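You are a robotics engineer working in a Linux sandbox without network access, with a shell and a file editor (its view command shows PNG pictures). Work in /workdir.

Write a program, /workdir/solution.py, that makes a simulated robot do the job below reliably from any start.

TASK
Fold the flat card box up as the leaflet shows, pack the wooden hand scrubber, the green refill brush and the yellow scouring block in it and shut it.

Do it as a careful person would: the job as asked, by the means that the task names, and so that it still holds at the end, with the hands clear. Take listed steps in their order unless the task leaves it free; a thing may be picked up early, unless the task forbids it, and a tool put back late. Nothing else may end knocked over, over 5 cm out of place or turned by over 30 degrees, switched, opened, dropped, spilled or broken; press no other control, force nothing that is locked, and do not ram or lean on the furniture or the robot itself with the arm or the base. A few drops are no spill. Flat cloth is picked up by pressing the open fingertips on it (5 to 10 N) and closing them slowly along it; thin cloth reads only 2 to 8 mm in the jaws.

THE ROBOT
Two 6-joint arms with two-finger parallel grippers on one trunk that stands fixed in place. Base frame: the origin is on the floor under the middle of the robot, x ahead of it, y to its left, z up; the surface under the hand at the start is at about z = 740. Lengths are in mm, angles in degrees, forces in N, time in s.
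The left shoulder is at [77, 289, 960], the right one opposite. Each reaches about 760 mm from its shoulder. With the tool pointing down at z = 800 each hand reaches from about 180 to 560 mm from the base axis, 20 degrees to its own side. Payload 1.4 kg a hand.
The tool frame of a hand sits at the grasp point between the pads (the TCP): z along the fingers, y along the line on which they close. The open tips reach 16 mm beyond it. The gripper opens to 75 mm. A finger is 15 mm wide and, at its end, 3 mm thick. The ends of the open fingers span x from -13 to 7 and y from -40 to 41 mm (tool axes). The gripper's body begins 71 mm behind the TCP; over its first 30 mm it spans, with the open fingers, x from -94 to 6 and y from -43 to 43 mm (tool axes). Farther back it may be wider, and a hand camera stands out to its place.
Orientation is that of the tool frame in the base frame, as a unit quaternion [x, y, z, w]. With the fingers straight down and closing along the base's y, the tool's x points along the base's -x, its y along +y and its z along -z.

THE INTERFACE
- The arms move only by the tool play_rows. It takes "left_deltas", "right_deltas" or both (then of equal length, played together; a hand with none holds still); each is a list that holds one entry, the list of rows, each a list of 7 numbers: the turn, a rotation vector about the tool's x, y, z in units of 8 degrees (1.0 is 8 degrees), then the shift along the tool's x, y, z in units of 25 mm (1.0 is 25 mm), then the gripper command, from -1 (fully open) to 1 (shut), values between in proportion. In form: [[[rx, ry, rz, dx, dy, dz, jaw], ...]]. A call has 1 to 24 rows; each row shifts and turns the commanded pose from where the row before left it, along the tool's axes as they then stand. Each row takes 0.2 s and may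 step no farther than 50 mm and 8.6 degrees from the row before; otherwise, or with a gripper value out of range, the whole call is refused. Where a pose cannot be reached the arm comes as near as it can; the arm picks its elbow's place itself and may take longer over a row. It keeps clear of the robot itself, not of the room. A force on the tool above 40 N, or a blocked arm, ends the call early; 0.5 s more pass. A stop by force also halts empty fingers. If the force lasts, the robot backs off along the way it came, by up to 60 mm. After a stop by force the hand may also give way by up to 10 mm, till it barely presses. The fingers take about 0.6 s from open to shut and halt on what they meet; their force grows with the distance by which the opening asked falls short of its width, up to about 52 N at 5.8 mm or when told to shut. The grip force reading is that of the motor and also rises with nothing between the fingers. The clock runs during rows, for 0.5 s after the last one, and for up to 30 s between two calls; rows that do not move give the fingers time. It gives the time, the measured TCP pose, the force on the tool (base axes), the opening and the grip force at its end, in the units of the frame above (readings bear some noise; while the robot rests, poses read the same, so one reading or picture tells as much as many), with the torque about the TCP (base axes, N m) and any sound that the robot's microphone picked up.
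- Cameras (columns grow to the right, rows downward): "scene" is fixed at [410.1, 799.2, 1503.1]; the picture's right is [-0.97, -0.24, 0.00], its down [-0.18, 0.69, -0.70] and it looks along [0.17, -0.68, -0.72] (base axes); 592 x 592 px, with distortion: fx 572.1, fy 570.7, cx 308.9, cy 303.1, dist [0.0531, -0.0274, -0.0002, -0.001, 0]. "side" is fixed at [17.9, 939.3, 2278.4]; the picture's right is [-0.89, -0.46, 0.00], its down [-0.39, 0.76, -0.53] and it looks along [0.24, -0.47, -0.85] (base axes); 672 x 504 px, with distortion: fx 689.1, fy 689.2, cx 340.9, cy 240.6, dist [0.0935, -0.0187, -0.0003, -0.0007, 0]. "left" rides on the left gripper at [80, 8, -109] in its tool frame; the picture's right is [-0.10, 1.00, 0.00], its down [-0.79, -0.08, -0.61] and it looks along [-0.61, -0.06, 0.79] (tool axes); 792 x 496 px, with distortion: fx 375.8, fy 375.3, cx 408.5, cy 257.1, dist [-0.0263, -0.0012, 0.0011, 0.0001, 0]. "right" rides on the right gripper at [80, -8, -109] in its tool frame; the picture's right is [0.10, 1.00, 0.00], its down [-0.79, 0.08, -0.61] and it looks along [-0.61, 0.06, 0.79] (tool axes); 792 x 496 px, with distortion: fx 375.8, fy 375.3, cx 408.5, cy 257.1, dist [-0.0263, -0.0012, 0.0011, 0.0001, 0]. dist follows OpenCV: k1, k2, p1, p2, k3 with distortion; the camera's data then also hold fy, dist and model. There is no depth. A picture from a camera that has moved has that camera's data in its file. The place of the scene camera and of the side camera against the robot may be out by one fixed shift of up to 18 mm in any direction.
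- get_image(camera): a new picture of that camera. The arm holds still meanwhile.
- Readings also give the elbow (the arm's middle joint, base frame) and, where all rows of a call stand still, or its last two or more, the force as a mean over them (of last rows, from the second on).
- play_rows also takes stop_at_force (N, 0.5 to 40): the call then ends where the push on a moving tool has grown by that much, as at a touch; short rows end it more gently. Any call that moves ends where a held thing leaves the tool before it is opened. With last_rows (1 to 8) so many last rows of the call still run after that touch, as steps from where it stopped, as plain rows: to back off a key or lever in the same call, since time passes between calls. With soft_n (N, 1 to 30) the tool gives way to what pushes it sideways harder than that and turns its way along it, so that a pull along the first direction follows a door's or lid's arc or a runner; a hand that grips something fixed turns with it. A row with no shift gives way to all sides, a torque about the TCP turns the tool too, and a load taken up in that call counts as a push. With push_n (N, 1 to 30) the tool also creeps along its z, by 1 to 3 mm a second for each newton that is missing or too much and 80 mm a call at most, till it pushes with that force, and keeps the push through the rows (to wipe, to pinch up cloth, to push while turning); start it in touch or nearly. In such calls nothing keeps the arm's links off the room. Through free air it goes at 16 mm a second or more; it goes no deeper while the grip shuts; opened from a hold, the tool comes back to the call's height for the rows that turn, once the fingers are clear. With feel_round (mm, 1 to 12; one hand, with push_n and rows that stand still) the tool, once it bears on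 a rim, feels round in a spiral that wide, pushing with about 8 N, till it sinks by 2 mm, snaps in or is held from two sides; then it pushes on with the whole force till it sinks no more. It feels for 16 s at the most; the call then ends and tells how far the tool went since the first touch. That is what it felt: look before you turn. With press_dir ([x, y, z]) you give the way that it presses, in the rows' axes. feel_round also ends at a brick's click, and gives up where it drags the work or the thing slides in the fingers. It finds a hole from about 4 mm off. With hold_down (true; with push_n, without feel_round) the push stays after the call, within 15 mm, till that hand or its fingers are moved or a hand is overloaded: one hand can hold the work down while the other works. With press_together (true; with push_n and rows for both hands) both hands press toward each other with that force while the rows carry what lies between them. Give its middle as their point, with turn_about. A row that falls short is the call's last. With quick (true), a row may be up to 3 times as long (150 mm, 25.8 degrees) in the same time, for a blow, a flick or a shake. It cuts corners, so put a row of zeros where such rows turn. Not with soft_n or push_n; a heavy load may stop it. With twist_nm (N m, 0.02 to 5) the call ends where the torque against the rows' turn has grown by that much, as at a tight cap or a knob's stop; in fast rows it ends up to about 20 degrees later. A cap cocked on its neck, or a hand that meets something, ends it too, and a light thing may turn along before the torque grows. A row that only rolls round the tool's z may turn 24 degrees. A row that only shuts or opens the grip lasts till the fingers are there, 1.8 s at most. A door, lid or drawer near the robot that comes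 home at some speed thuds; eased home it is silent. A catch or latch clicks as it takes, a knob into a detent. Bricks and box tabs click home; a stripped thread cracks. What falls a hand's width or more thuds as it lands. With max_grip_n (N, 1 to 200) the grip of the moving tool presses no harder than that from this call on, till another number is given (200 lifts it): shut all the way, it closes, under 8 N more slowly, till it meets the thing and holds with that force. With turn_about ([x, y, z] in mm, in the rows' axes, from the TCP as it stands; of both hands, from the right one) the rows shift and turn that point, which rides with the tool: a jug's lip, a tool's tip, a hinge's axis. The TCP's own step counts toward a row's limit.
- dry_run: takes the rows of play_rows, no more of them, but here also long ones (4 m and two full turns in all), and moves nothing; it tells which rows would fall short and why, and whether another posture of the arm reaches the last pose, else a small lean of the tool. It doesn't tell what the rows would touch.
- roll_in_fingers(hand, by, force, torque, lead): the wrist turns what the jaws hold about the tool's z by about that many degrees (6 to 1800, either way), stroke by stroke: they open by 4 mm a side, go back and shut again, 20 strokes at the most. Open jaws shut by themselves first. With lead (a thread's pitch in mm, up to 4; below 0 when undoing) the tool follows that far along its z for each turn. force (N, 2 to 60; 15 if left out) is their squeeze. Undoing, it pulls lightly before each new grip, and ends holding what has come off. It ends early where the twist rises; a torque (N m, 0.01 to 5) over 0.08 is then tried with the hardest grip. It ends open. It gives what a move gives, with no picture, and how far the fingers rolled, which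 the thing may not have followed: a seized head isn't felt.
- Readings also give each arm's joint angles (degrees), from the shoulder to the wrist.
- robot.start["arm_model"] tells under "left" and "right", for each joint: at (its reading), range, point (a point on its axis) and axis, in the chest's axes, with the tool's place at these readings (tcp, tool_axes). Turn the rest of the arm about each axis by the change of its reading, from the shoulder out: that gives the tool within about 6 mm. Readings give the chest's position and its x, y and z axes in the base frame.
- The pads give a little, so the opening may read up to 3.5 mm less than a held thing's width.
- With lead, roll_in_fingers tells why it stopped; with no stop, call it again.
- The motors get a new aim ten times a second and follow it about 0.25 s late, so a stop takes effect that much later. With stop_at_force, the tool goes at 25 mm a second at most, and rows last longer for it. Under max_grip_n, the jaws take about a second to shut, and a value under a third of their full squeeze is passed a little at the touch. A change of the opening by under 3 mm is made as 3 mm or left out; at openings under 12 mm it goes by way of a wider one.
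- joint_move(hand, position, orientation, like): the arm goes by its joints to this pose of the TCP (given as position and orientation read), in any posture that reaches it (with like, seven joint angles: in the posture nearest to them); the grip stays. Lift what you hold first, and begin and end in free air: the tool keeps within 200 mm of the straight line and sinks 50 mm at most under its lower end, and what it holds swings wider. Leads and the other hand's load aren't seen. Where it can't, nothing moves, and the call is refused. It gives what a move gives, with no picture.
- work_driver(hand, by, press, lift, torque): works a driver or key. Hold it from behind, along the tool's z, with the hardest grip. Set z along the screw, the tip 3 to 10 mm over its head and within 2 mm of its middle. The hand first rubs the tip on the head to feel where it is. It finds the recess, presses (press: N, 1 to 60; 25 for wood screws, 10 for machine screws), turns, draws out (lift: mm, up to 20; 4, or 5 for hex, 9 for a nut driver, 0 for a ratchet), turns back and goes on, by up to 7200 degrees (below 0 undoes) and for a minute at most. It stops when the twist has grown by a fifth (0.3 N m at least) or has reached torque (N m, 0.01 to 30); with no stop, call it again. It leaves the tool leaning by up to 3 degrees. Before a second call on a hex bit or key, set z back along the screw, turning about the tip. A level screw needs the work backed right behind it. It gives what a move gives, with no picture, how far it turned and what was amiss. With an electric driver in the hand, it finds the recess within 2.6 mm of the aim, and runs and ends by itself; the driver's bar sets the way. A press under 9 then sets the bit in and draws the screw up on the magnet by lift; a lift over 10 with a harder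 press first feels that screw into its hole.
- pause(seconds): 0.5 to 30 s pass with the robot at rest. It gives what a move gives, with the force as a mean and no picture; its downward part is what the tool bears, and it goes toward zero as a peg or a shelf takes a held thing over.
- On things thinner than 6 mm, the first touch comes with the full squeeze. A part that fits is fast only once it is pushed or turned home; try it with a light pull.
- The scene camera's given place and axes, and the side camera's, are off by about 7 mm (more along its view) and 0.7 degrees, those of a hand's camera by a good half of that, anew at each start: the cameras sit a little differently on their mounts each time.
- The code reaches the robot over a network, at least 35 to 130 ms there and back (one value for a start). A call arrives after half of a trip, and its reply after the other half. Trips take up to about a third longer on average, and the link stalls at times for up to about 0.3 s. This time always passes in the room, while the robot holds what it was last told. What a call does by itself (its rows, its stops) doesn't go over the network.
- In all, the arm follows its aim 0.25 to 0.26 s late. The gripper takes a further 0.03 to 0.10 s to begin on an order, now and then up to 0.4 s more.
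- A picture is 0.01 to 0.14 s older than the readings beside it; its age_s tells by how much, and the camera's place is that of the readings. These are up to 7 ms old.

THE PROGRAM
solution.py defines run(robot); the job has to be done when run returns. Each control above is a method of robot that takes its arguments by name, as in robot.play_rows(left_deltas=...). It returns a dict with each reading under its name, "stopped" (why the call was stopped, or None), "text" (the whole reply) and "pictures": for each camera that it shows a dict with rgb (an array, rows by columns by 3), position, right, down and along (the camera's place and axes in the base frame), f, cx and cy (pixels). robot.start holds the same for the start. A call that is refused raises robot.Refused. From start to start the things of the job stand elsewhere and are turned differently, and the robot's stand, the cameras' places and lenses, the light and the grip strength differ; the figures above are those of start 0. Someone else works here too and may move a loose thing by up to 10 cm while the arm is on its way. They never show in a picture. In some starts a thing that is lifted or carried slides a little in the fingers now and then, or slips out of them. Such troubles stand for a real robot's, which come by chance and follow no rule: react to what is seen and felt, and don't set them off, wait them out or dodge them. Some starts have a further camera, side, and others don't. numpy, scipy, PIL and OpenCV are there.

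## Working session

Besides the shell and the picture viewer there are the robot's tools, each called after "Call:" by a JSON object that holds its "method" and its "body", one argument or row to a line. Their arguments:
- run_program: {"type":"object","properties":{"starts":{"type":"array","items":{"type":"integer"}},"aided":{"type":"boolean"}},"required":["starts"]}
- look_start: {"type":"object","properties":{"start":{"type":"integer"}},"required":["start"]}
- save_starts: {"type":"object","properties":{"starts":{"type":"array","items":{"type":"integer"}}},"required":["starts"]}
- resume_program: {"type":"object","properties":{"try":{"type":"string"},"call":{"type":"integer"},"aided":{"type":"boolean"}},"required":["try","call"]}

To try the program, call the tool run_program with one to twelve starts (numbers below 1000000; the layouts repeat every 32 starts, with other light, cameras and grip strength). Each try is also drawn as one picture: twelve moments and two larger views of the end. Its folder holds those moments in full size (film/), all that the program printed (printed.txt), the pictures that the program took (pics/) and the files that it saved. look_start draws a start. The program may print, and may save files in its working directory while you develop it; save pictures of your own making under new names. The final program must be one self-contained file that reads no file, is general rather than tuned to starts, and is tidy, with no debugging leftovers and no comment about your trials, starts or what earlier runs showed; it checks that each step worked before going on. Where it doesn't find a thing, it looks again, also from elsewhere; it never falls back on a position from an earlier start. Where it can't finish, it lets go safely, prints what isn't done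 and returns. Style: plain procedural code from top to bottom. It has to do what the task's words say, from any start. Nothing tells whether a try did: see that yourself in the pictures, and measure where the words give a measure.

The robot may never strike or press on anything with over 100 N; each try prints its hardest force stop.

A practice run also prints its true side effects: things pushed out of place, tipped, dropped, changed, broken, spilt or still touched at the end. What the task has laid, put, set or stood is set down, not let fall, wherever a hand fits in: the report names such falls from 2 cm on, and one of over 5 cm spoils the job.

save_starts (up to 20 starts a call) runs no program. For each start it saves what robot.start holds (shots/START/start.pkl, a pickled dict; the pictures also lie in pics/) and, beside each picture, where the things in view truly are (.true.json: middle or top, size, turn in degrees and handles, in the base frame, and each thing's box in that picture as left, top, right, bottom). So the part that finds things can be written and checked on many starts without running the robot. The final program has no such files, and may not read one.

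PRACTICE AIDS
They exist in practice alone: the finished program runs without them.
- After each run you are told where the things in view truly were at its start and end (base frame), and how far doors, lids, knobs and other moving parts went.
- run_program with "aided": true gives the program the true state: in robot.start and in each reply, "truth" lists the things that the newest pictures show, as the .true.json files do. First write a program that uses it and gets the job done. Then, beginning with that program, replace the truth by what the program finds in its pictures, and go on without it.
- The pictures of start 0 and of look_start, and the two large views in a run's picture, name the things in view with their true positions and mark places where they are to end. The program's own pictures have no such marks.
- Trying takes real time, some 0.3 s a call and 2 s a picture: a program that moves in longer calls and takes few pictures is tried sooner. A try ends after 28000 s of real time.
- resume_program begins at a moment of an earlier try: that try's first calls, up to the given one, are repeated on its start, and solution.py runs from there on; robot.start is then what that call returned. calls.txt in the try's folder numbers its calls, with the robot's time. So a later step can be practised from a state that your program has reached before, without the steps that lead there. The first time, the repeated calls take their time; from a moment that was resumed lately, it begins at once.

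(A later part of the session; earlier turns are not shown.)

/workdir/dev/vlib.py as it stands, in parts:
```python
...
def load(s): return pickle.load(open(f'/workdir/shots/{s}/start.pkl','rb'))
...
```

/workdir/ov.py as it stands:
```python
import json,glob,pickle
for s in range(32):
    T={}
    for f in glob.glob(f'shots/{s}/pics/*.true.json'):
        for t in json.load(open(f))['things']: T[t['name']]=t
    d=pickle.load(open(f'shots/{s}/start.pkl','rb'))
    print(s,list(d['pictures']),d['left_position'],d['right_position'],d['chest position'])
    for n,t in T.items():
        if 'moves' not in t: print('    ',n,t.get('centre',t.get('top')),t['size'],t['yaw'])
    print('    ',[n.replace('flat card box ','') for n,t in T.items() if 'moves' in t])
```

```bash
cd /workdir/dev; cat cal.py; cat harness.py; cat e6.py; cat mk.sh ck.sh; cat mock.py
```

```text
# ---- blank outline
HALF=[(0,-187.3),(36,-187.3),(37,-190.4),(70,-190.4),(71,-187.3),(93,-187.3),(94.5,-130),(97,-130),(97,-76.5),(100,-76.5),(100,-132),(139.5,-132),(148,-112.5),(148,-74),(150,-74),(150,74),(148,74),(148,112.5),(139.5,132),(100,132),(100,76.5),(97,76.5),(97,129),(92,132),(103,137),(115,147),(126,160),(133,172),(137,185),(137,248),(93,265),(93,272),(88,272),(77,317),(0,317)]
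def outline(step=6):
    P=[];N=[]
    for sg in (1,-1):
        for a,b in zip(HALF[:-1],HALF[1:]):
            a=np.array(a,float);b=np.array(b,float);L=np.linalg.norm(b-a)
            if L<12 or (abs(a[0]-b[0])<1 and 96<a[0]<101): continue
            t=(b-a)/L
            for s in np.arange(3,L-2,step):
                P.append([*((a+t*s)*[sg,1]),3]);N.append([sg*t[1],-t[0],0])
    return np.array(P),np.array(N)
def fit_blank(pic,C0,reaches=(40,30,20,12,8,5,3,3)):
    P,N=outline()
    im=cv2.GaussianBlur(pic['rgb'].astype(np.float32),(0,0),.7); f=im@np.array([.5,1,-1],np.float32); g=im.mean(2); x=np.zeros(6); ab=apply(C0,[0,0,150])
    for reach in reaches:
        C=nudge(x,ab)@C0; u=project(pic,C,P); t=project(pic,C,P+np.cross([0,0,1],N))-u
        n=np.stack([-t[:,1],t[:,0]],1)/(np.linalg.norm(t,axis=1)[:,None]+1e-9); n*=np.sign((n*(project(pic,C,P+N)-u)).sum(1))[:,None]
        ts=np.arange(-reach-1.5,reach+1.51,.25); uv=u[:,None]+n[:,None]*ts[:,None]; v=sample(f,uv); gg=sample(g,uv)
        at,top=peak((v[:,:-12]-v[:,12:])*(gg[:,12:]>50),ts[6:-6]); seen=u+n*at[:,None]
        ok=(top>15)&((seen>3)&(seen<np.array(f.shape[::-1])-4)).all(1)
        r=least_squares(lambda x:np.r_[((project(pic,nudge(x,ab)@C0,P[ok])-seen[ok])*n[ok]).sum(1),x[:3]*.02,x[3:]*(100 if reach>10 else 5)],x,loss='cauchy',f_scale=max(.5,reach/5),x_scale=[1]*3+[.01]*3); x=r.x
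    cov=np.linalg.inv(r.jac.T@r.jac)*.09
    return nudge(x,ab)@C0,(np.abs(r.fun[:-6])<.8).sum(),ok.sum(),np.sqrt(np.diag(cov))

# ---- true frame
def true_pose(h,q=None,cal=None):
    c=S[h]['cal'] if cal is None else cal
    p,R=fk(h,(S[h]['q'] if q is None else q)+c[:6])[:2]
    return pose(R,p+c[6:9]+R@c[9:12])
def joints(h,T):
    c=S[h]['cal']; q=ik(h,T[:3,3]-c[6:9]-T[:3,:3]@c[9:12],T[:3,:3])
    return None if q is None else q-c[:6]
def box_T(b): return pose(rz(b[2]),[b[0],b[1],TABLE])
PRIOR=1/np.array([.6,.6,.6,3,2,3,12,12,8,1.5,1.5,1.5])
def calibrate(views):
    def res(x):
        B=box_T(x[24:]); o=[x[:12]*PRIOR,x[12:24]*PRIOR,(x[24:]-S['box0'])*[.1,.1,.3]]
        for h,q,T in views:
            A=true_pose(h,q,x[:12] if h=='left' else x[12:24]); W=B@T
            o+=[(A[:3,3]-W[:3,3])/1.2,np.degrees(logm(A[:3,:3]@W[:3,:3].T))/.35]
        return np.concatenate(o)
    r=least_squares(res,np.r_[S['left']['cal'],S['right']['cal'],S['box']],loss='soft_l1')
    S['left']['cal'],S['right']['cal'],S['box']=r.x[:12],r.x[12:24],r.x[24:]
    return r.fun[27:].reshape(-1,6)*[1.2,1.2,1.2,.35,.35,.35]

def load_cmd(h,q,F):
    if F is None: return 0
    return fk(h,q)[2][:3].T@np.asarray(F,float)/1000/KP
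def follow(paths,jaws=None,force=None,tail=1,**kw):
    """paths: hand -> joint targets, one a row; friction is fed forward"""
    out={}; n=max(len(p) for p in paths.values())+tail
    for h,path in paths.items():
        last=S[h]['q']; F=(force or {}).get(h)
        s=np.clip((S[h]['qc']-last-S[h].get('load',0))/BAND,-1,1); out[h]=[]
        for k in range(n):
            q=path[min(k,len(path)-1)]
            s=np.clip(s+(q-last)/.15,-1,1); last=q
            S[h]['load']=load_cmd(h,q,F)
            out[h].append(q+BAND*s+S[h]['load'])
    j={h:(list(v)+[v[-1]]*n)[:n] if np.ndim(v) else [v]*n for h,v in jaws.items()} if jaws else None
    return send(out,j,**kw)
def between(A,B,t):
    return pose(A[:3,:3]@rotv(logm(A[:3,:3].T@B[:3,:3])*t),A[:3,3]+(B[:3,3]-A[:3,3])*t)
def line(h,T,step=15,turn=6,start=None):
    A=true_pose(h) if start is None else start
    n=int(np.ceil(max(.01,np.linalg.norm(T[:3,3]-A[:3,3])/step,np.degrees(np.linalg.norm(logm(A[:3,:3].T@T[:3,:3])))/turn)))
    path=[joints(h,between(A,T,(k+1)/n)) for k in range(n)]
    assert all(margin(q)>-1 for q in path),('unreachable',h,T[:3,3],path[-1])
    return path
def sweep(h,q,speed=6):
    q0=S[h]['q']; n=max(2,int(np.ceil(np.abs(q-q0).max()/speed)))
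    return [q0+(q-q0)*(k+1)/n for k in range(n)]
def settle(h,q,tol=1.2,tries=4):
    for _ in range(tries):
        if np.linalg.norm(fk(h,q)[0]-fk(h,S[h]['q'])[0])<tol: break
        e=q-S[h]['q']; lag=S[h]['qc']-S[h]['q']
        c=np.where(np.abs(e)<.08,S[h]['qc'],np.where(lag*np.sign(e)>.75*BAND,S[h]['qc']+e*.9,q+BAND*np.sign(e)*.85))
        send({h:[c,c]})
def go(h,T,step=15,jaw=None,exact=False,force=None):
    path=line(h,T,step); follow({h:path},None if jaw is None else {h:jaw},{h:force},tail=2)
    if exact: settle(h,path[-1])
def tool_at(point,R,tip=(1.3,0,15.5)):
    """pose of the TCP that puts the tool point tip at point"""
    return pose(R,np.asarray(point,float)-R@np.asarray(tip,float))
def B(): return box_T(S['box'])
PARK=np.array([-30,0,95,70,90,0.])
def start_up(robot):
    e=np.zeros((1,6))
    init(robot)
    for h in HANDS: S[h]['cal']=np.zeros(12)
    b=[t for t in robot.start['truth'] if t['name']=='flat card box'][0]
    S['box0']=np.array([*b['centre'][:2],b['yaw']]); S['box']=S['box0'].copy()
    follow({h:sweep(h,PARK) for h in HANDS})
    views=[]
    for h in HANDS:
        best=0
        for at,yaw,tx,ty in (((0,30,110),0,0,0),((-70,-20,90),-60,-25,0),((70,60,90),60,-10,0),((0,110,100),20,-25,-25),((20,-60,80),-30,15,-20)):
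            c=apply(B(),at); az=np.degrees(np.arctan2(c[1]-300*SIDE[h],c[0]-60))
            for lean in range(0,60,5):
                q=joints(h,pose(rz(az)@ry(ty-lean)@rx(tx*SIDE[h])@rz(yaw*SIDE[h])@DOWN,c))
                if margin(q)>6: break
            else: continue
            follow({h:sweep(h,q,7)},tail=2); pic=snap(h)
            if best<.95:
                M,sc=fit_mount(pic,inv(pose(*meas(h)[::-1]))@cam_pose(pic))
                if sc>best: best,S[h]['mount']=sc,M
            C,ni,n,sd=fit_blank(pic,inv(B())@true_pose(h)@S[h]['mount'])
            if ni>.6*n and sd[:3].max()<1:
                views.append((h,S[h]['q'].copy(),C@inv(S[h]['mount']))); e=calibrate(views)
            else: print('bad view',h,ni,n,sd)
        follow({h:sweep(h,PARK,7)})
    print('cal',S['left']['cal'],S['right']['cal'],S['box'],len(views),'rms',np.sqrt((e**2).mean(0)))

def checkpoint(name):
    r=S['robot'].pause(seconds=.5); read(r)
    pickle.dump({k:v for k,v in S.items() if k not in('robot','r')},open(f'ck_{name}.pkl','wb')); print('CHECKPOINT',name,r['t'])
def restore(robot,path):
    S.update(pickle.load(open(path,'rb'))); S['robot']=robot
    if type(robot).__name__=='Mock': robot.mock_sync(S)
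    read(robot.start)
SHORT={'left side':'LS','right side':'RS','left front ear':'LF','right front ear':'RF','left back ear':'LB','right back ear':'RB','front wall':'FW','wall top':'WT','inner wall':'IW','back wall':'BW','lid':'LID','lid flap':'FL','left lid wing':'LW','right lid wing':'RW'}
def show(tag,h=None,cam='scene',tip=(1.3,0,15.5)):
    o=tag
    if cam:
        pic=snap(cam); T=S['truth']; S.setdefault('shots',[]).append(tag)
        cv2.imwrite('s%02d_%s.png'%(len([f for f in __import__('os').listdir('.') if f.startswith('s') and f.endswith('.png')]),tag.replace(' ','_')),pic['rgb'][...,::-1])
        b=T.get('flat card box')
        if b: o+=' box %s %s t%s'%([int(v) for v in b['centre']],b['yaw'],b['tilt'])
        o+=' '+' '.join('%s=%.0f'%(v,T['flat card box '+k]['now']) for k,v in SHORT.items() if 'flat card box '+k in T and abs(T['flat card box '+k]['now'])>.9)
    if h: o+=' tip %s F %s'%(apply(inv(B())@true_pose(h),tip).round(1),(B()[:3,:3].T@np.array(S['r'][h+'_wrist_force'])).round(1))
    print(o)
def run(robot):
    restore(robot,'/workdir/runs/009_start12/ck_hold.pkl')
    b=B(); Rb=b[:3,:3]; tip=(1.3,37.5,15.5); h='left'
    for tilt,push in ((20,4),(45,4),(5,4)):
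        R=Rb@ry(-tilt)@rz(90)@DOWN; z0=2.4*np.sin(np.radians(tilt))
        follow({h:sweep(h,joints(h,tool_at(apply(b,[-170,0,50]),R,tip)))},{h:-1})
        go(h,tool_at(apply(b,[-154,0,z0+5]),R,tip),exact=True)
        go(h,tool_at(apply(b,[-154,0,z0-1.5]),R,tip)); show('down%d'%tilt,h,None,tip)
        F=Rb@[push,0,0]
        go(h,tool_at(apply(b,[-150,0,z0]),R,tip),force=F); show('push',h,None,tip)
        for a in (4,8,14,22,32):
            p=[-96.5-53.5*np.cos(np.radians(a)),0,z0+53.5*np.sin(np.radians(a))]
            go(h,tool_at(apply(b,p),R,tip),step=2,force=F); show('a%d'%a,h,'left' if a in(8,32) else None,tip)
        go(h,tool_at(apply(b,[-175,0,40]),R,tip)); show('off',h)
        if S['truth']['flat card box left side']['now']>3: break
    checkpoint('lifted')
#!/bin/bash
cd /workdir/dev; cat "$@" > ../solution.py; python3 -m py_compile ../solution.py
#!/bin/bash
# list checkpoints of a run with call numbers
d=$(ls -d /workdir/runs/$1*|head -1); grep CHECKPOINT $d/printed.txt | while read a n t; do echo "$d ck_$n call $(awk -v t=$t '$2==t{print $1}' $d/calls.txt|tail -1)"; done
import sys,pickle,numpy as np,runpy
from scipy.spatial.transform import Rotation as Rot
import arm
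class Mock:
    class Refused(Exception): pass
    def __init__(s,n):
        s.start=pickle.load(open(f'/workdir/shots/{n}/start.pkl','rb')); s.r=dict(s.start); s.n=0
        from vlib import truth
        s.T=list(truth(n).values()); s.start['truth']=s.T
        s.c={h:(np.array(s.r[h+'_position']),Rot.from_quat(s.r[h+'_orientation']).as_matrix()) for h in arm.HANDS}
        s.q={h:arm.ik(h,*s.c[h]) for h in arm.HANDS}
    def play_rows(s,**k):
        s.r=dict(s.r); s.n+=1
        for h in arm.HANDS:
            for row in k.get(h+'_deltas',[[]])[0]:
                p,R=s.c[h]; row=np.array(row); assert np.linalg.norm(row[3:6])<=2 and np.linalg.norm(row[:3])*8<=8.6 and abs(row[6])<=1
                s.c[h]=(p+R@row[3:6]*25,R@Rot.from_rotvec(np.radians(row[:3]*8)).as_matrix())
                q=arm.ik(h,*s.c[h])
                if arm.margin(q)<-0.01: print('MOCK: limit',h,q)
                if q is not None: s.q[h]=np.clip(s.q[h],q-arm.BAND,q+arm.BAND)
                s.r[h+'_finger_gap']=(1-row[6])*37.5
            p,R=arm.fk(h,s.q[h])[:2]
            s.r[h+'_position']=list(p);s.r[h+'_orientation']=list(Rot.from_matrix(R).as_quat());s.r[h+'_joint angles']=list(np.insert(s.q[h],2,0))
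        return s.r
    def mock_sync(s,S):
        for h in arm.HANDS: s.c[h]=arm.fk(h,S[h]['qc'])[:2]; s.q[h]=S[h]['q']
        s.start=s.play_rows()
    def pause(s,seconds): return s.r
    def get_image(s,camera): return dict(pictures=s.start['pictures'],truth=s.T)
if __name__=='__main__':
    import os; os.makedirs('/tmp/mock',exist_ok=True); os.chdir('/tmp/mock'); os.system('rm -f s*.png'); m=Mock(int(sys.argv[1])); g={}; exec(open('/workdir/solution.py').read(),g); g['fit_blank']=lambda p,C,*a:(C,99,99,np.zeros(6)); g['fit_mount']=lambda p,M:(M,1); g['run'](m); print('calls',m.n)
```

View /workdir/start0/pics/000_scene.png

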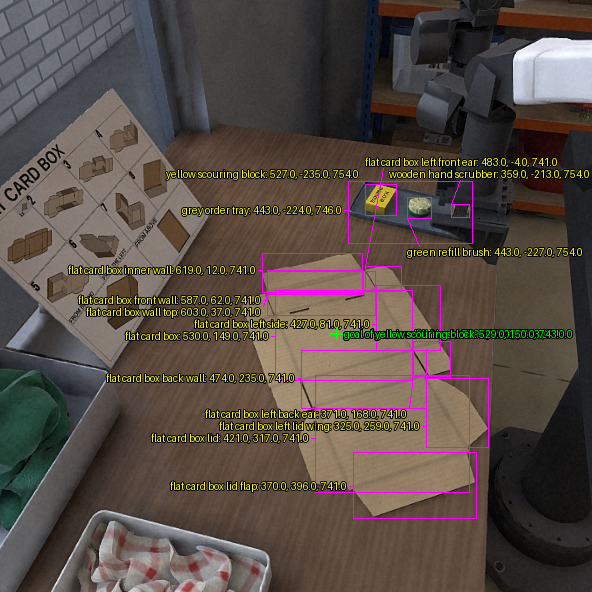

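```bash
cd /workdir; python3 ov.py; ls shots/12 shots/12/pics; python3 -c "
import json
d=json.load(open('shots/12/pics/000_scene.true.json'))
d=d if isinstance(d,list) else d.get('things',d)
for t in d: print(json.dumps(t))
" | cut -c1-420; ls pics
```

```text
0 ['scene', 'right', 'left', 'side'] [321.3, 96.9, 953.0] [355.7, -167.7, 952.8] [-0.1, -0.1, 960.0]
     flat card box [530.0, 149.0, 741.0] [193.0, 153.0, 3.0] 33.0
     wooden hand scrubber [359.0, -213.0, 754.0] [80.0, 32.0, 20.0] -93.0
     flat card box inside [529.0, 150.0, 743.0] [166.0, 116.0] 33.0
     green refill brush [443.0, -227.0, 754.0] [49.0, 49.0, 20.0] 83.0
     yellow scouring block [527.0, -235.0, 754.0] [75.0, 45.0, 20.0] -100.0
     grey order tray [443.0, -224.0, 746.0] [125.0, 280.0, 12.0] -97.0
     ['left back ear', 'left side', 'left lid wing', 'left front ear', 'back wall', 'lid', 'front wall', 'wall top', 'lid flap', 'inner wall']
1 ['scene', 'right', 'left', 'side'] [266.1, 50.4, 954.5] [330.5, -318.9, 951.9] [0.0, 0.0, 960.1]
     flat card box [381.0, 70.0, 741.0] [193.0, 153.0, 3.0] -10.0
     wooden hand scrubber [472.0, -235.0, 754.0] [80.0, 32.0, 20.0] 102.0
     flat card box inside [382.0, 71.0, 743.0] [166.0, 116.0] -10.0
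     green refill brush [388.0, -244.0, 754.0] [49.0, 49.0, 20.0] -82.0
     yellow scouring block [304.0, -259.0, 754.0] [75.0, 45.0, 20.0] 95.0
     grey order tray [388.0, -247.0, 746.0] [125.0, 280.0, 12.0] 98.0
     ['left side', 'left front ear', 'front wall', 'left back ear', 'wall top', 'inner wall', 'back wall', 'right side', 'left lid wing', 'right front ear']
2 ['scene', 'right', 'left', 'side'] [299.6, 150.5, 1006.8] [364.8, -212.1, 952.7] [-0.1, 0.1, 960.0]
     flat card box [436.0, 205.0, 741.0] [193.0, 153.0, 3.0] -76.0
     wooden hand scrubber [557.0, -82.0, 754.0] [80.0, 32.0, 20.0] 180.0
     flat card box inside [437.0, 205.0, 743.0] [166.0, 116.0] -76.0
     green refill brush [548.0, -166.0, 754.0] [49.0, 49.0, 20.0] -4.0
     yellow scouring block [545.0, -251.0, 754.0] [75.0, 45.0, 20.0] 173.0
     grey order tray [551.0, -167.0, 746.0] [125.0, 280.0, 12.0] 176.0
     ['wall top', 'inner wall', 'front wall', 'right front ear', 'left front ear', 'right side', 'left side', 'back wall', 'right back ear', 'left back ear']
3 ['scene', 'right', 'left', 'side'] [292.7, 164.4, 991.8] [319.9, -93.1, 953.4] [0.1, 0.0, 960.2]
     flat card box [431.0, 230.0, 741.0] [193.0, 153.0, 3.0] -43.0
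     wooden hand scrubber [357.0, -82.0, 754.0] [80.0, 32.0, 20.0] -102.0
     flat card box inside [432.0, 232.0, 743.0] [166.0, 116.0] -43.0
     green refill brush [438.0, -109.0, 754.0] [49.0, 49.0, 20.0] 74.0
     yellow scouring block [520.0, -130.0, 754.0] [75.0, 45.0, 20.0] -109.0
     grey order tray [439.0, -106.0, 746.0] [125.0, 280.0, 12.0] -106.0
     ['wall top', 'inner wall', 'front wall', 'left front ear', 'left side', 'right front ear', 'right side', 'back wall', 'left back ear', 'right back ear']
4 ['scene', 'right', 'left', 'side'] [345.5, 192.6, 951.2] [344.1, -498.5, 953.5] [-0.1, -0.1, 959.8]
     flat card box [416.0, 210.0, 741.0] [193.0, 153.0, 3.0] -59.0
     wooden hand scrubber [518.0, -73.0, 754.0] [80.0, 32.0, 20.0] 140.0
     flat card box inside [418.0, 211.0, 743.0] [166.0, 116.0] -59.0
     green refill brush [457.0, -132.0, 754.0] [49.0, 49.0, 20.0] -44.0
     yellow scouring block [400.0, -195.0, 754.0] [75.0, 45.0, 20.0] 133.0
     ['front wall', 'wall top', 'inner wall', 'left front ear', 'left side', 'right front ear', 'right side', 'back wall', 'left back ear', 'right back ear', 'lid']
5 ['scene', 'right', 'left', 'side'] [358.4, 168.5, 952.2] [262.3, -462.1, 978.2] [0.1, -0.0, 959.8]
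     flat card box [459.0, 168.0, 741.0] [193.0, 153.0, 3.0] -70.0
     wooden hand scrubber [657.0, -171.0, 754.0] [80.0, 32.0, 20.0] 50.0
     flat card box inside [460.0, 169.0, 743.0] [166.0, 116.0] -70.0
     green refill brush [598.0, -110.0, 754.0] [49.0, 49.0, 20.0] -134.0
     yellow scouring block [535.0, -53.0, 754.0] [75.0, 45.0, 20.0] 43.0
     ['front wall', 'wall top', 'inner wall', 'left front ear', 'left side', 'right front ear', 'right side', 'back wall', 'left back ear', 'right back ear', 'lid']
6 ['scene', 'right', 'left', 'side'] [272.2, 31.0, 974.9] [272.4, -576.3, 953.8] [0.0, -0.1, 960.0]
     flat card box [534.0, 69.0, 741.0] [193.0, 153.0, 3.0] 44.0
     wooden hand scrubber [576.0, -315.0, 754.0] [80.0, 32.0, 20.0] 80.0
     flat card box inside [532.0, 70.0, 743.0] [166.0, 116.0] 44.0
     green refill brush [495.0, -292.0, 754.0] [49.0, 49.0, 20.0] -104.0
     yellow scouring block [411.0, -275.0, 754.0] [75.0, 45.0, 20.0] 73.0
     grey order tray [494.0, -295.0, 746.0] [125.0, 280.0, 12.0] 76.0
     ['left back ear', 'left lid wing', 'left side', 'lid', 'back wall', 'lid flap', 'left front ear', 'right lid wing', 'front wall', 'right back ear']
7 ['scene', 'right', 'left', 'side'] [312.7, 111.7, 952.2] [321.6, -227.9, 983.2] [-0.0, 0.1, 959.9]
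     flat card box [336.0, 131.0, 741.0] [193.0, 153.0, 3.0] -86.0
     wooden hand scrubber [352.0, -306.0, 754.0] [80.0, 32.0, 20.0] -40.0
     flat card box inside [338.0, 132.0, 743.0] [166.0, 116.0] -86.0
     green refill brush [413.0, -247.0, 754.0] [49.0, 49.0, 20.0] 136.0
     yellow scouring block [470.0, -183.0, 754.0] [75.0, 45.0, 20.0] -47.0
     grey order tray [411.0, -244.0, 746.0] [125.0, 280.0, 12.0] -44.0
     ['front wall', 'right side', 'wall top', 'back wall', 'right front ear', 'inner wall', 'left side', 'left front ear', 'right back ear', 'left back ear']
8 ['scene', 'right', 'left', 'side'] [373.5, 251.5, 953.1] [294.7, -408.6, 949.2] [0.1, -0.1, 960.0]
     flat card box [412.0, 329.0, 741.0] [193.0, 153.0, 3.0] -138.0
     wooden hand scrubber [524.0, -156.0, 754.0] [80.0, 32.0, 20.0] 63.0
     flat card box inside [413.0, 327.0, 743.0] [166.0, 116.0] -138.0
     green refill brush [453.0, -110.0, 754.0] [49.0, 49.0, 20.0] -121.0
     yellow scouring block [378.0, -69.0, 754.0] [75.0, 45.0, 20.0] 56.0
     ['right side', 'right back ear', 'back wall', 'right front ear', 'front wall', 'right lid wing', 'wall top', 'lid', 'left side', 'inner wall', 'left back ear']
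9 ['scene', 'right', 'left', 'side'] [288.0, 167.7, 1014.9] [301.7, -138.9, 977.1] [0.0, -0.0, 960.0]
     flat card box [371.0, 196.0, 741.0] [193.0, 153.0, 3.0] -87.0
     wooden hand scrubber [485.0, -87.0, 754.0] [80.0, 32.0, 20.0] 104.0
     flat card box inside [372.0, 196.0, 743.0] [166.0, 116.0] -87.0
     green refill brush [400.0, -99.0, 754.0] [49.0, 49.0, 20.0] -80.0
     yellow scouring block [317.0, -116.0, 754.0] [75.0, 45.0, 20.0] 97.0
     grey order tray [401.0, -102.0, 746.0] [125.0, 280.0, 12.0] 100.0
     ['front wall', 'wall top', 'inner wall', 'right front ear', 'right side', 'left front ear', 'left side', 'back wall', 'right back ear', 'left back ear']
10 ['scene', 'right', 'left', 'side'] [303.8, 125.7, 951.8] [288.3, -167.9, 1020.8] [0.1, 0.2, 960.1]
     flat card box [428.0, 147.0, 741.0] [193.0, 153.0, 3.0] -76.0
     wooden hand scrubber [485.0, -145.0, 754.0] [80.0, 32.0, 20.0] -85.0
     flat card box inside [429.0, 147.0, 743.0] [166.0, 116.0] -76.0
     green refill brush [570.0, -147.0, 754.0] [49.0, 49.0, 20.0] 91.0
     yellow scouring block [655.0, -143.0, 754.0] [75.0, 45.0, 20.0] -92.0
     ['wall top', 'front wall', 'inner wall', 'right front ear', 'left front ear', 'right side', 'left side', 'back wall', 'right back ear', 'left back ear', 'lid']
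11 ['scene', 'right', 'left', 'side'] [324.6, 87.4, 953.2] [296.5, -556.7, 955.2] [-0.1, 0.1, 960.1]
     flat card box [502.0, 122.0, 741.0] [193.0, 153.0, 3.0] 19.0
     wooden hand scrubber [596.0, -323.0, 754.0] [80.0, 32.0, 20.0] 45.0
     flat card box inside [502.0, 124.0, 743.0] [166.0, 116.0] 19.0
     green refill brush [543.0, -257.0, 754.0] [49.0, 49.0, 20.0] -139.0
     yellow scouring block [485.0, -194.0, 754.0] [75.0, 45.0, 20.0] 38.0
     ['left side', 'left back ear', 'left front ear', 'left lid wing', 'back wall', 'front wall', 'wall top', 'lid', 'inner wall', 'right side', 'right back ear']
12 ['scene', 'right', 'left', 'side'] [270.2, 43.1, 952.4] [295.7, -154.2, 998.0] [0.1, 0.0, 960.0]
     flat card box [370.0, 119.0, 741.0] [193.0, 153.0, 3.0] -96.0
     wooden hand scrubber [410.0, -338.0, 754.0] [80.0, 32.0, 20.0] 14.0
     flat card box inside [372.0, 119.0, 743.0] [166.0, 116.0] -96.0
     green refill brush [397.0, -254.0, 754.0] [49.0, 49.0, 20.0] -170.0
     yellow scouring block [379.0, -171.0, 754.0] [75.0, 45.0, 20.0] 7.0
     grey order tray [395.0, -254.0, 746.0] [125.0, 280.0, 12.0] 10.0
     ['right front ear', 'front wall', 'right side', 'wall top', 'inner wall', 'right back ear', 'left front ear', 'back wall', 'left side', 'left back ear']
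13 ['scene', 'right', 'left', 'side'] [278.0, 187.8, 1005.2] [268.5, -53.2, 1002.7] [-0.1, -0.1, 960.1]
     flat card box [330.0, 224.0, 741.0] [193.0, 153.0, 3.0] -112.0
     wooden hand scrubber [434.0, -106.0, 754.0] [80.0, 32.0, 20.0] 102.0
     flat card box inside [332.0, 224.0, 743.0] [166.0, 116.0] -112.0
     green refill brush [350.0, -116.0, 754.0] [49.0, 49.0, 20.0] -82.0
     yellow scouring block [266.0, -131.0, 754.0] [75.0, 45.0, 20.0] 95.0
     grey order tray [350.0, -119.0, 746.0] [125.0, 280.0, 12.0] 98.0
     ['right side', 'front wall', 'right front ear', 'wall top', 'inner wall', 'back wall', 'right back ear', 'left side', 'left front ear', 'right lid wing']
14 ['scene', 'right', 'left', 'side'] [317.6, 95.3, 953.1] [347.6, -186.2, 953.1] [0.1, -0.1, 960.1]
     flat card box [431.0, 197.0, 741.0] [193.0, 153.0, 3.0] 25.0
     wooden hand scrubber [429.0, -173.0, 754.0] [80.0, 32.0, 20.0] -68.0
     flat card box inside [430.0, 198.0, 743.0] [166.0, 116.0] 25.0
     green refill brush [511.0, -150.0, 754.0] [49.0, 49.0, 20.0] 108.0
     yellow scouring block [591.0, -121.0, 754.0] [75.0, 45.0, 20.0] -75.0
     grey order tray [510.0, -147.0, 746.0] [125.0, 280.0, 12.0] -72.0
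     ['left side', 'left front ear', 'left back ear', 'front wall', 'wall top', 'inner wall', 'back wall', 'left lid wing', 'right side', 'right front ear']
15 ['scene', 'right', 'left', 'side'] [312.9, 112.4, 953.2] [240.5, -488.2, 974.6] [0.1, 0.1, 960.2]
     flat card box [376.0, 213.0, 741.0] [193.0, 153.0, 3.0] -147.0
     wooden hand scrubber [324.0, -268.0, 754.0] [80.0, 32.0, 20.0] -58.0
     flat card box inside [376.0, 212.0, 743.0] [166.0, 116.0] -147.0
     green refill brush [400.0, -230.0, 754.0] [49.0, 49.0, 20.0] 118.0
     yellow scouring block [474.0, -187.0, 754.0] [75.0, 45.0, 20.0] -65.0
     ['right back ear', 'right side', 'back wall', 'right lid wing', 'right front ear', 'lid', 'front wall', 'wall top', 'left back ear', 'left side', 'inner wall']
16 ['scene', 'right', 'left', 'side'] [321.7, 96.4, 952.8] [346.1, -186.4, 953.1] [0.0, -0.1, 960.2]
     flat card box [374.0, 175.0, 741.0] [193.0, 153.0, 3.0] -29.0
     wooden hand scrubber [548.0, -228.0, 754.0] [80.0, 32.0, 20.0] 21.0
     flat card box inside [374.0, 176.0, 743.0] [166.0, 116.0] -29.0
     green refill brush [527.0, -145.0, 754.0] [49.0, 49.0, 20.0] -163.0
     yellow scouring block [500.0, -65.0, 754.0] [75.0, 45.0, 20.0] 14.0
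     grey order tray [524.0, -146.0, 746.0] [125.0, 280.0, 12.0] 17.0
     ['front wall', 'wall top', 'inner wall', 'left front ear', 'right front ear', 'left side', 'right side', 'back wall', 'left back ear', 'right back ear']
17 ['scene', 'right', 'left', 'side'] [315.3, 240.8, 979.2] [295.8, -404.3, 949.7] [-0.0, 0.0, 960.1]
     flat card box [447.0, 260.0, 741.0] [193.0, 153.0, 3.0] -84.0
     wooden hand scrubber [618.0, 11.0, 754.0] [80.0, 32.0, 20.0] 100.0
     flat card box inside [448.0, 260.0, 743.0] [166.0, 116.0] -84.0
     green refill brush [533.0, 6.0, 754.0] [49.0, 49.0, 20.0] -84.0
     yellow scouring block [449.0, -5.0, 754.0] [75.0, 45.0, 20.0] 93.0
     grey order tray [534.0, 3.0, 746.0] [125.0, 280.0, 12.0] 96.0
     ['wall top', 'inner wall', 'front wall', 'right front ear', 'left front ear', 'right side', 'left side', 'back wall', 'right back ear', 'left back ear']
18 ['scene', 'right', 'left', 'side'] [312.7, 116.3, 952.8] [338.7, -199.0, 952.8] [-0.1, -0.3, 960.1]
     flat card box [332.0, 125.0, 741.0] [193.0, 153.0, 3.0] 16.0
     wooden hand scrubber [383.0, -206.0, 754.0] [80.0, 32.0, 20.0] 84.0
     flat card box inside [331.0, 126.0, 743.0] [166.0, 116.0] 16.0
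     green refill brush [300.0, -188.0, 754.0] [49.0, 49.0, 20.0] -100.0
     yellow scouring block [215.0, -176.0, 754.0] [75.0, 45.0, 20.0] 77.0
     grey order tray [299.0, -191.0, 746.0] [125.0, 280.0, 12.0] 80.0
     ['front wall', 'left side', 'back wall', 'wall top', 'left front ear', 'right side', 'left back ear', 'inner wall', 'right front ear', 'right back ear']
19 ['scene', 'right', 'left', 'side'] [256.8, 94.0, 1007.3] [302.2, -140.6, 991.6] [0.0, 0.0, 959.9]
     flat card box [402.0, 225.0, 741.0] [193.0, 153.0, 3.0] -24.0
     wooden hand scrubber [345.0, -85.0, 754.0] [80.0, 32.0, 20.0] -163.0
     flat card box inside [403.0, 226.0, 743.0] [166.0, 116.0] -24.0
     green refill brush [362.0, -168.0, 754.0] [49.0, 49.0, 20.0] 13.0
     yellow scouring block [384.0, -250.0, 754.0] [75.0, 45.0, 20.0] -170.0
     grey order tray [365.0, -168.0, 746.0] [125.0, 280.0, 12.0] -167.0
     ['inner wall', 'left front ear', 'wall top', 'front wall', 'left side', 'right front ear', 'right side', 'left back ear', 'back wall', 'right back ear']
20 ['scene', 'right', 'left', 'side'] [269.7, 45.6, 954.0] [335.3, -248.0, 977.3] [0.0, -0.1, 960.1]
     flat card box [424.0, 79.0, 741.0] [193.0, 153.0, 3.0] 26.0
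     wooden hand scrubber [305.0, -216.0, 754.0] [80.0, 32.0, 20.0] -101.0
     flat card box inside [424.0, 81.0, 743.0] [166.0, 116.0] 26.0
     green refill brush [386.0, -241.0, 754.0] [49.0, 49.0, 20.0] 75.0
     yellow scouring block [469.0, -260.0, 754.0] [75.0, 45.0, 20.0] -108.0
     grey order tray [387.0, -238.0, 746.0] [125.0, 280.0, 12.0] -105.0
     ['left side', 'left back ear', 'left front ear', 'back wall', 'left lid wing', 'front wall', 'lid', 'wall top', 'inner wall', 'right side']
21 ['scene', 'right', 'left', 'side'] [259.0, 78.8, 986.2] [309.0, -122.0, 953.5] [-0.2, 0.0, 960.1]
     flat card box [329.0, 163.0, 741.0] [193.0, 153.0, 3.0] 25.0
     wooden hand scrubber [282.0, -288.0, 754.0] [80.0, 32.0, 20.0] 13.0
     flat card box inside [328.0, 164.0, 743.0] [166.0, 116.0] 25.0
     green refill brush [272.0, -203.0, 754.0] [49.0, 49.0, 20.0] -171.0
     yellow scouring block [256.0, -120.0, 754.0] [75.0, 45.0, 20.0] 6.0
     grey order tray [269.0, -204.0, 746.0] [125.0, 280.0, 12.0] 9.0
     ['left side', 'left front ear', 'inner wall', 'front wall', 'wall top', 'left back ear', 'back wall', 'right side', 'right front ear', 'left lid wing']
22 ['scene', 'right', 'left', 'side'] [307.0, 127.4, 952.8] [256.2, -473.9, 1002.5] [0.1, 0.1, 960.1]
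     flat card box [384.0, 117.0, 741.0] [193.0, 153.0, 3.0] -15.0
     wooden hand scrubber [403.0, -165.0, 754.0] [80.0, 32.0, 20.0] -83.0
     flat card box inside [384.0, 118.0, 743.0] [166.0, 116.0] -15.0
     green refill brush [489.0, -163.0, 754.0] [49.0, 49.0, 20.0] 93.0
     yellow scouring block [573.0, -155.0, 754.0] [75.0, 45.0, 20.0] -90.0
     ['left side', 'left front ear', 'front wall', 'left back ear', 'wall top', 'back wall', 'inner wall', 'right side', 'right front ear', 'left lid wing', 'lid']
23 ['scene', 'right', 'left', 'side'] [264.4, 62.7, 1003.4] [282.4, -177.5, 1006.7] [0.1, 0.0, 959.8]
     flat card box [474.0, 178.0, 741.0] [193.0, 153.0, 3.0] -13.0
     wooden hand scrubber [616.0, -153.0, 754.0] [80.0, 32.0, 20.0] 120.0
     flat card box inside [475.0, 179.0, 743.0] [166.0, 116.0] -13.0
     green refill brush [539.0, -187.0, 754.0] [49.0, 49.0, 20.0] -64.0
     yellow scouring block [464.0, -227.0, 754.0] [75.0, 45.0, 20.0] 113.0
     grey order tray [540.0, -190.0, 746.0] [125.0, 280.0, 12.0] 116.0
     ['left front ear', 'left side', 'inner wall', 'wall top', 'front wall', 'left back ear', 'right front ear', 'back wall', 'right side']
24 ['scene', 'right', 'left', 'side'] [378.8, 187.3, 952.8] [278.1, -437.2, 973.6] [-0.1, 0.2, 960.0]
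     flat card box [391.0, 246.0, 741.0] [193.0, 153.0, 3.0] -77.0
     wooden hand scrubber [596.0, -163.0, 754.0] [80.0, 32.0, 20.0] 81.0
     flat card box inside [393.0, 246.0, 743.0] [166.0, 116.0] -77.0
     green refill brush [514.0, -141.0, 754.0] [49.0, 49.0, 20.0] -103.0
     yellow scouring block [430.0, -124.0, 754.0] [75.0, 45.0, 20.0] 74.0
     ['right side', 'front wall', 'right front ear', 'wall top', 'back wall', 'inner wall', 'right back ear', 'left side', 'left front ear', 'left back ear', 'lid']
25 ['scene', 'right', 'left', 'side'] [254.0, 101.7, 1017.1] [251.7, -475.7, 999.9] [0.1, 0.1, 960.0]
     flat card box [540.0, 195.0, 741.0] [193.0, 153.0, 3.0] 43.0
     wooden hand scrubber [683.0, -269.0, 754.0] [80.0, 32.0, 20.0] 97.0
     flat card box inside [539.0, 196.0, 743.0] [166.0, 116.0] 43.0
     green refill brush [598.0, -271.0, 754.0] [49.0, 49.0, 20.0] -87.0
     yellow scouring block [513.0, -279.0, 754.0] [75.0, 45.0, 20.0] 90.0
     ['left back ear', 'left lid wing', 'left side', 'back wall', 'left front ear', 'lid', 'lid flap', 'front wall']
26 ['scene', 'right', 'left', 'side'] [267.8, 53.0, 953.0] [308.3, -245.5, 980.2] [-0.1, 0.1, 960.0]
     flat card box [476.0, 72.0, 741.0] [193.0, 153.0, 3.0] 17.0
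     wooden hand scrubber [387.0, -176.0, 754.0] [80.0, 32.0, 20.0] 151.0
     flat card box inside [476.0, 73.0, 743.0] [166.0, 116.0] 17.0
     green refill brush [339.0, -245.0, 754.0] [49.0, 49.0, 20.0] -33.0
     yellow scouring block [295.0, -318.0, 754.0] [75.0, 45.0, 20.0] 144.0
     grey order tray [341.0, -247.0, 746.0] [125.0, 280.0, 12.0] 147.0
     ['left side', 'left back ear', 'left front ear', 'left lid wing', 'back wall', 'lid', 'front wall', 'wall top', 'inner wall', 'lid flap']
27 ['scene', 'right', 'left', 'side'] [266.7, 60.8, 953.6] [298.2, -144.8, 1012.4] [0.2, 0.1, 960.0]
     flat card box [346.0, 199.0, 741.0] [193.0, 153.0, 3.0] -9.0
     wooden hand scrubber [404.0, -106.0, 754.0] [80.0, 32.0, 20.0] 179.0
     flat card box inside [346.0, 200.0, 743.0] [166.0, 116.0] -9.0
     green refill brush [395.0, -190.0, 754.0] [49.0, 49.0, 20.0] -5.0
     yellow scouring block [391.0, -275.0, 754.0] [75.0, 45.0, 20.0] 172.0
     grey order tray [398.0, -190.0, 746.0] [125.0, 280.0, 12.0] 175.0
     ['wall top', 'inner wall', 'front wall', 'left front ear', 'left side', 'right front ear', 'right side', 'back wall', 'left back ear', 'right back ear']
28 ['scene', 'right', 'left', 'side'] [339.4, 203.2, 951.9] [311.9, -118.3, 952.1] [-0.1, -0.0, 959.9]
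     flat card box [404.0, 239.0, 741.0] [193.0, 153.0, 3.0] -119.0
     wooden hand scrubber [504.0, -78.0, 754.0] [80.0, 32.0, 20.0] 137.0
     flat card box inside [405.0, 239.0, 743.0] [166.0, 116.0] -119.0
     green refill brush [440.0, -134.0, 754.0] [49.0, 49.0, 20.0] -47.0
     yellow scouring block [379.0, -193.0, 754.0] [75.0, 45.0, 20.0] 130.0
     grey order tray [442.0, -136.0, 746.0] [125.0, 280.0, 12.0] 133.0
     ['right side', 'right front ear', 'front wall', 'wall top', 'inner wall', 'right back ear', 'back wall', 'left side', 'left front ear', 'left back ear']
29 ['scene', 'right', 'left', 'side'] [253.4, 101.3, 1012.1] [262.1, -465.0, 982.3] [0.1, -0.0, 960.1]
     flat card box [437.0, 203.0, 741.0] [193.0, 153.0, 3.0] -13.0
     wooden hand scrubber [566.0, -66.0, 754.0] [80.0, 32.0, 20.0] 156.0
     flat card box inside [437.0, 204.0, 743.0] [166.0, 116.0] -13.0
     green refill brush [524.0, -140.0, 754.0] [49.0, 49.0, 20.0] -28.0
     yellow scouring block [487.0, -216.0, 754.0] [75.0, 45.0, 20.0] 149.0
     ['left front ear', 'left side', 'wall top', 'inner wall', 'front wall', 'left back ear', 'right front ear', 'back wall', 'right side', 'left lid wing']
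30 ['scene', 'right', 'left', 'side'] [321.8, 80.4, 954.1] [346.2, -187.6, 953.3] [-0.1, -0.0, 960.1]
     flat card box [536.0, 151.0, 741.0] [193.0, 153.0, 3.0] 21.0
     wooden hand scrubber [617.0, -126.0, 754.0] [80.0, 32.0, 20.0] 113.0
     flat card box inside [536.0, 152.0, 743.0] [166.0, 116.0] 21.0
     green refill brush [535.0, -150.0, 754.0] [49.0, 49.0, 20.0] -71.0
     yellow scouring block [456.0, -180.0, 754.0] [75.0, 45.0, 20.0] 106.0
     grey order tray [536.0, -153.0, 746.0] [125.0, 280.0, 12.0] 109.0
     ['left side', 'left back ear', 'left front ear', 'left lid wing', 'back wall', 'front wall', 'wall top', 'inner wall', 'lid', 'right side']
31 ['scene', 'right', 'left', 'side'] [358.5, 167.3, 952.4] [268.5, -449.1, 1007.9] [0.1, 0.0, 960.0]
     flat card box [425.0, 184.0, 741.0] [193.0, 153.0, 3.0] -54.0
     wooden hand scrubber [617.0, -130.0, 754.0] [80.0, 32.0, 20.0] 100.0
     flat card box inside [427.0, 185.0, 743.0] [166.0, 116.0] -54.0
     green refill brush [533.0, -135.0, 754.0] [49.0, 49.0, 20.0] -84.0
     yellow scouring block [448.0, -146.0, 754.0] [75.0, 45.0, 20.0] 93.0
     ['front wall', 'wall top', 'left front ear', 'inner wall', 'left side', 'right front ear', 'right side', 'back wall', 'left back ear', 'right back ear', 'lid']
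shots/12:
pics
start.pkl

shots/12/pics:
000_left.json
000_left.png
000_left.true.json
000_right.json
000_right.png
000_right.true.json
000_scene.json
000_scene.png
000_scene.true.json
000_side.json
000_side.png
000_side.true.json
{"name": "flat card box", "centre": [370.0, 119.0, 741.0], "size": [193.0, 153.0, 3.0], "yaw": -96.0, "tilt": 0, "foot_top_z": [740.0, 743.0], "box": [310, 310, 409, 403]}
{"name": "wooden hand scrubber", "centre": [410.0, -338.0, 754.0], "size": [80.0, 32.0, 20.0], "yaw": 14.0, "tilt": 0, "foot_top_z": [744.0, 764.0], "box": [351, 209, 382, 223]}
{"name": "flat card box inside", "top": [372.0, 119.0, 743.0], "size": [166.0, 116.0], "yaw": -96.0}
{"name": "green refill brush", "centre": [397.0, -254.0, 754.0], "size": [49.0, 49.0, 20.0], "yaw": -170.0, "tilt": 0, "foot_top_z": [744.0, 764.0], "box": [357, 226, 378, 243]}
{"name": "yellow scouring block", "centre": [379.0, -171.0, 754.0], "size": [75.0, 45.0, 20.0], "yaw": 7.0, "tilt": 0, "foot_top_z": [744.0, 764.0], "box": [356, 246, 389, 265]}
{"name": "flat card box right front ear", "centre": [255.0, 7.0, 741.0], "handles": [[233.0, 14.0, 741.0]], "moves": "turns", "axis": [0.1, 0.99, 0.0], "pivot": [284.0, 4.0, 741.0], "now": -0.0, "shut_open": [90.0, 0.0], "box": [407, 308, 439, 330]}
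{"name": "flat card box front wall", "centre": [267.0, 130.0, 741.0], "moves": "turns", "axis": [0.1, 0.99, 0.0], "pivot": [294.0, 127.0, 741.0], "now": -0.0, "shut_open": [90.0, 0.0], "box": [393, 325, 436, 411]}
{"name": "flat card box right side", "centre": [357.0, -3.0, 741.0], "moves": "turns", "axis": [-0.99, 0.1, 0.0], "pivot": [360.0, 23.0, 741.0], "now": 0.0, "shut_open": [90.0, 0.0], "box": [338, 294, 411, 324]}
{"name": "flat card box wall top", "centre": [237.0, 133.0, 741.0], "moves": "turns", "axis": [0.1, 0.99, 0.0], "pivot": [241.0, 133.0, 741.0], "now": -0.0, "shut_open": [90.0, 0.0], "box": [424, 332, 439, 410]}
{"name": "flat card box inner wall", "centre": [208.0, 136.0, 741.0], "handles": [[190.0, 138.0, 741.0]], "moves": "turns", "axis": [0.1, 0.99, 0.0], "pivot": [234.0, 133.0, 741.0], "now": -0.0, "shut_open": [90.0, 0.0], "box": [428, 332, 466, 416]}
{"name": "flat card box right back ear", "centre": [459.0, -14.0, 741.0], "handles": [[482.0, -12.0, 741.0]], "moves": "turns", "axis": [-0.1, -0.99, 0.0], "pivot": [430.0, -12.0, 741.0], "now": 0.0, "shut_open": [90.0, 0.0], "box": [311, 291, 343, 310]}
{"name": "grey order tray", "centre": [395.0, -254.0, 746.0], "size": [125.0, 280.0, 12.0], "yaw": 10.0, "tilt": 0, "foot_top_z": [740.0, 752.0], "box": [342, 205, 400, 274]}
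{"name": "flat card box left front ear", "centre": [281.0, 252.0, 741.0], "handles": [[257.0, 244.0, 741.0]], "moves": "turns", "axis": [0.1, 0.99, 0.0], "pivot": [310.0, 250.0, 741.0], "now": -0.0, "shut_open": [90.0, 0.0], "box": [386, 403, 425, 433]}
{"name": "flat card box back wall", "centre": [473.0, 108.0, 741.0], "moves": "turns", "axis": [-0.1, -0.99, 0.0], "pivot": [446.0, 111.0, 741.0], "now": -0.0, "shut_open": [90.0, 0.0], "box": [282, 305, 336, 381]}
{"name": "flat card box left side", "centre": [383.0, 242.0, 741.0], "moves": "turns", "axis": [0.99, -0.1, 0.0], "pivot": [380.0, 215.0, 741.0], "now": 0.0, "shut_open": [90.0, 0.0], "box": [302, 381, 391, 427]}
{"name": "flat card box left back ear", "centre": [485.0, 231.0, 741.0], "handles": [[506.0, 218.0, 741.0]], "moves": "turns", "axis": [-0.1, -0.99, 0.0], "pivot": [456.0, 234.0, 741.0], "now": 0.0, "shut_open": [90.0, 0.0], "box": [273, 375, 311, 404]}
```

```bash
cd /workdir/dev; cat e5.py; cat sheet.py; cat vlib.py; tail -5 ../runs/011_start12/calls.txt | cut -c1-200
```

```text
def run(robot):
    start_up(robot); checkpoint('cal')
    b=B(); Rb=b[:3,:3]
    # right hand holds the base
    R=Rb@ry(25)@rz(90)@DOWN
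    follow({'right':sweep('right',joints('right',tool_at(apply(b,[30,0,80]),R)))},{'right':1})
    go('right',tool_at(apply(b,[30,0,10]),R),exact=True)
    go('right',tool_at(apply(b,[30,0,3]),R),force=[0,0,-10]); show('hold','right',None)
    checkpoint('hold')
    R=Rb@ry(-45)@rz(90)@DOWN; tip=(1.3,37.5,15.5); print(R@[0,1,0],R@[0,0,1])
    follow({'left':sweep('left',joints('left',tool_at(apply(b,[-165,0,60]),R,tip)))})
    go('left',tool_at(apply(b,[-165,0,8]),R,tip),exact=True); show('above','left','left',tip)
    go('left',tool_at(apply(b,[-165,0,1.5]),R,tip),force=[0,0,-2]); show('down','left',None,tip)
    for x in (-158,-151,-144,-137,-130,-120):
        go('left',tool_at(apply(b,[x,0,1.5]),R,tip),step=4,force=[0,0,-2]); show('x%d'%x,'left','left',tip)
    show('end')
import sys,glob,cv2,numpy as np
# usage: sheet.py run pattern [cols] [cellw] [x0 y0 x1 y1]
d=sorted(glob.glob('/workdir/runs/%s*'%sys.argv[1]))[0]; F=[]
for p in sys.argv[2].split(','): F+=sorted(glob.glob(d+'/'+p+'*.png'))
cols=int(sys.argv[3]) if len(sys.argv)>3 else 3; w=int(sys.argv[4]) if len(sys.argv)>4 else 520
ims=[]
for f in F:
    im=cv2.imread(f)
    if len(sys.argv)>5: x0,y0,x1,y1=map(int,sys.argv[5:9]); im=im[y0:y1,x0:x1]
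    im=(255*(im/255.)**.75).astype(np.uint8); im=cv2.resize(im,(w,int(im.shape[0]*w/im.shape[1])),interpolation=cv2.INTER_CUBIC if w>im.shape[1] else cv2.INTER_AREA)
    cv2.putText(im,f.split('/')[-1][:-4],(4,16),0,.55,(0,255,255),1,cv2.LINE_AA); ims.append(im)
h=max(i.shape[0] for i in ims); W=np.zeros((h*((len(ims)+cols-1)//cols),w*min(cols,len(ims)),3),np.uint8)
for k,im in enumerate(ims): W[k//cols*h:k//cols*h+im.shape[0],k%cols*w:k%cols*w+w]=im
cv2.imwrite('/tmp/a.png',W)
import json,glob,pickle,numpy as np,cv2
def load(s): return pickle.load(open(f'/workdir/shots/{s}/start.pkl','rb'))
def truth(s):
    T={}
    for f in glob.glob(f'/workdir/shots/{s}/pics/*.true.json'):
        for t in json.load(open(f))['things']: T[t['name']]=t
    return T
def boxpose(T):
    b=T['flat card box']; c=np.array(b['centre'][:2])
    P=[np.array(T['flat card box '+n][k][:2])-c for n in ['front wall','wall top','inner wall','back wall','lid','lid flap'] if 'flat card box '+n in T for k in ('pivot','centre')]
    u=np.linalg.svd(np.array(P))[2][0]
    y0=np.radians(b['yaw']); ey=np.array([-np.sin(y0),np.cos(y0)])
    if u@ey<0:u=-u
    return c[0],c[1],np.arctan2(-u[0],u[1])
def proj(p,X):
    R=np.array([p['right'],p['down'],p['along']])
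    Y=(X-np.array(p['position']))@R.T
    x=Y[...,0]/Y[...,2];y=Y[...,1]/Y[...,2]
    k1,k2,p1,p2,k3=p.get('dist',[0]*5)
    r2=x*x+y*y; g=1+k1*r2+k2*r2*r2+k3*r2**3
    xd=x*g+2*p1*x*y+p2*(r2+2*x*x); yd=y*g+p1*(r2+2*y*y)+2*p2*x*y
    return np.stack([p['f']*xd+p['cx'],p.get('fy',p['f'])*yd+p['cy']],-1)
def rect(p,pose,xr=(-180,180),yr=(-220,350),k=2,z=743):
    xs=np.arange(xr[0],xr[1],1/k); ys=np.arange(yr[1],yr[0],-1/k)
    X,Y=np.meshgrid(xs,ys); c,s=np.cos(pose[2]),np.sin(pose[2])
    W=np.stack([pose[0]+c*X-s*Y,pose[1]+s*X+c*Y,np.full_like(X,z)],-1)
    uv=proj(p,W).astype(np.float32)
    return cv2.remap(p['rgb'],uv[...,0],uv[...,1],cv2.INTER_CUBIC)
82 135.7 s play_rows
83 135.8 s get_image
84 137.6 s play_rows
85 137.7 s get_image
86 138.8 s pause
```

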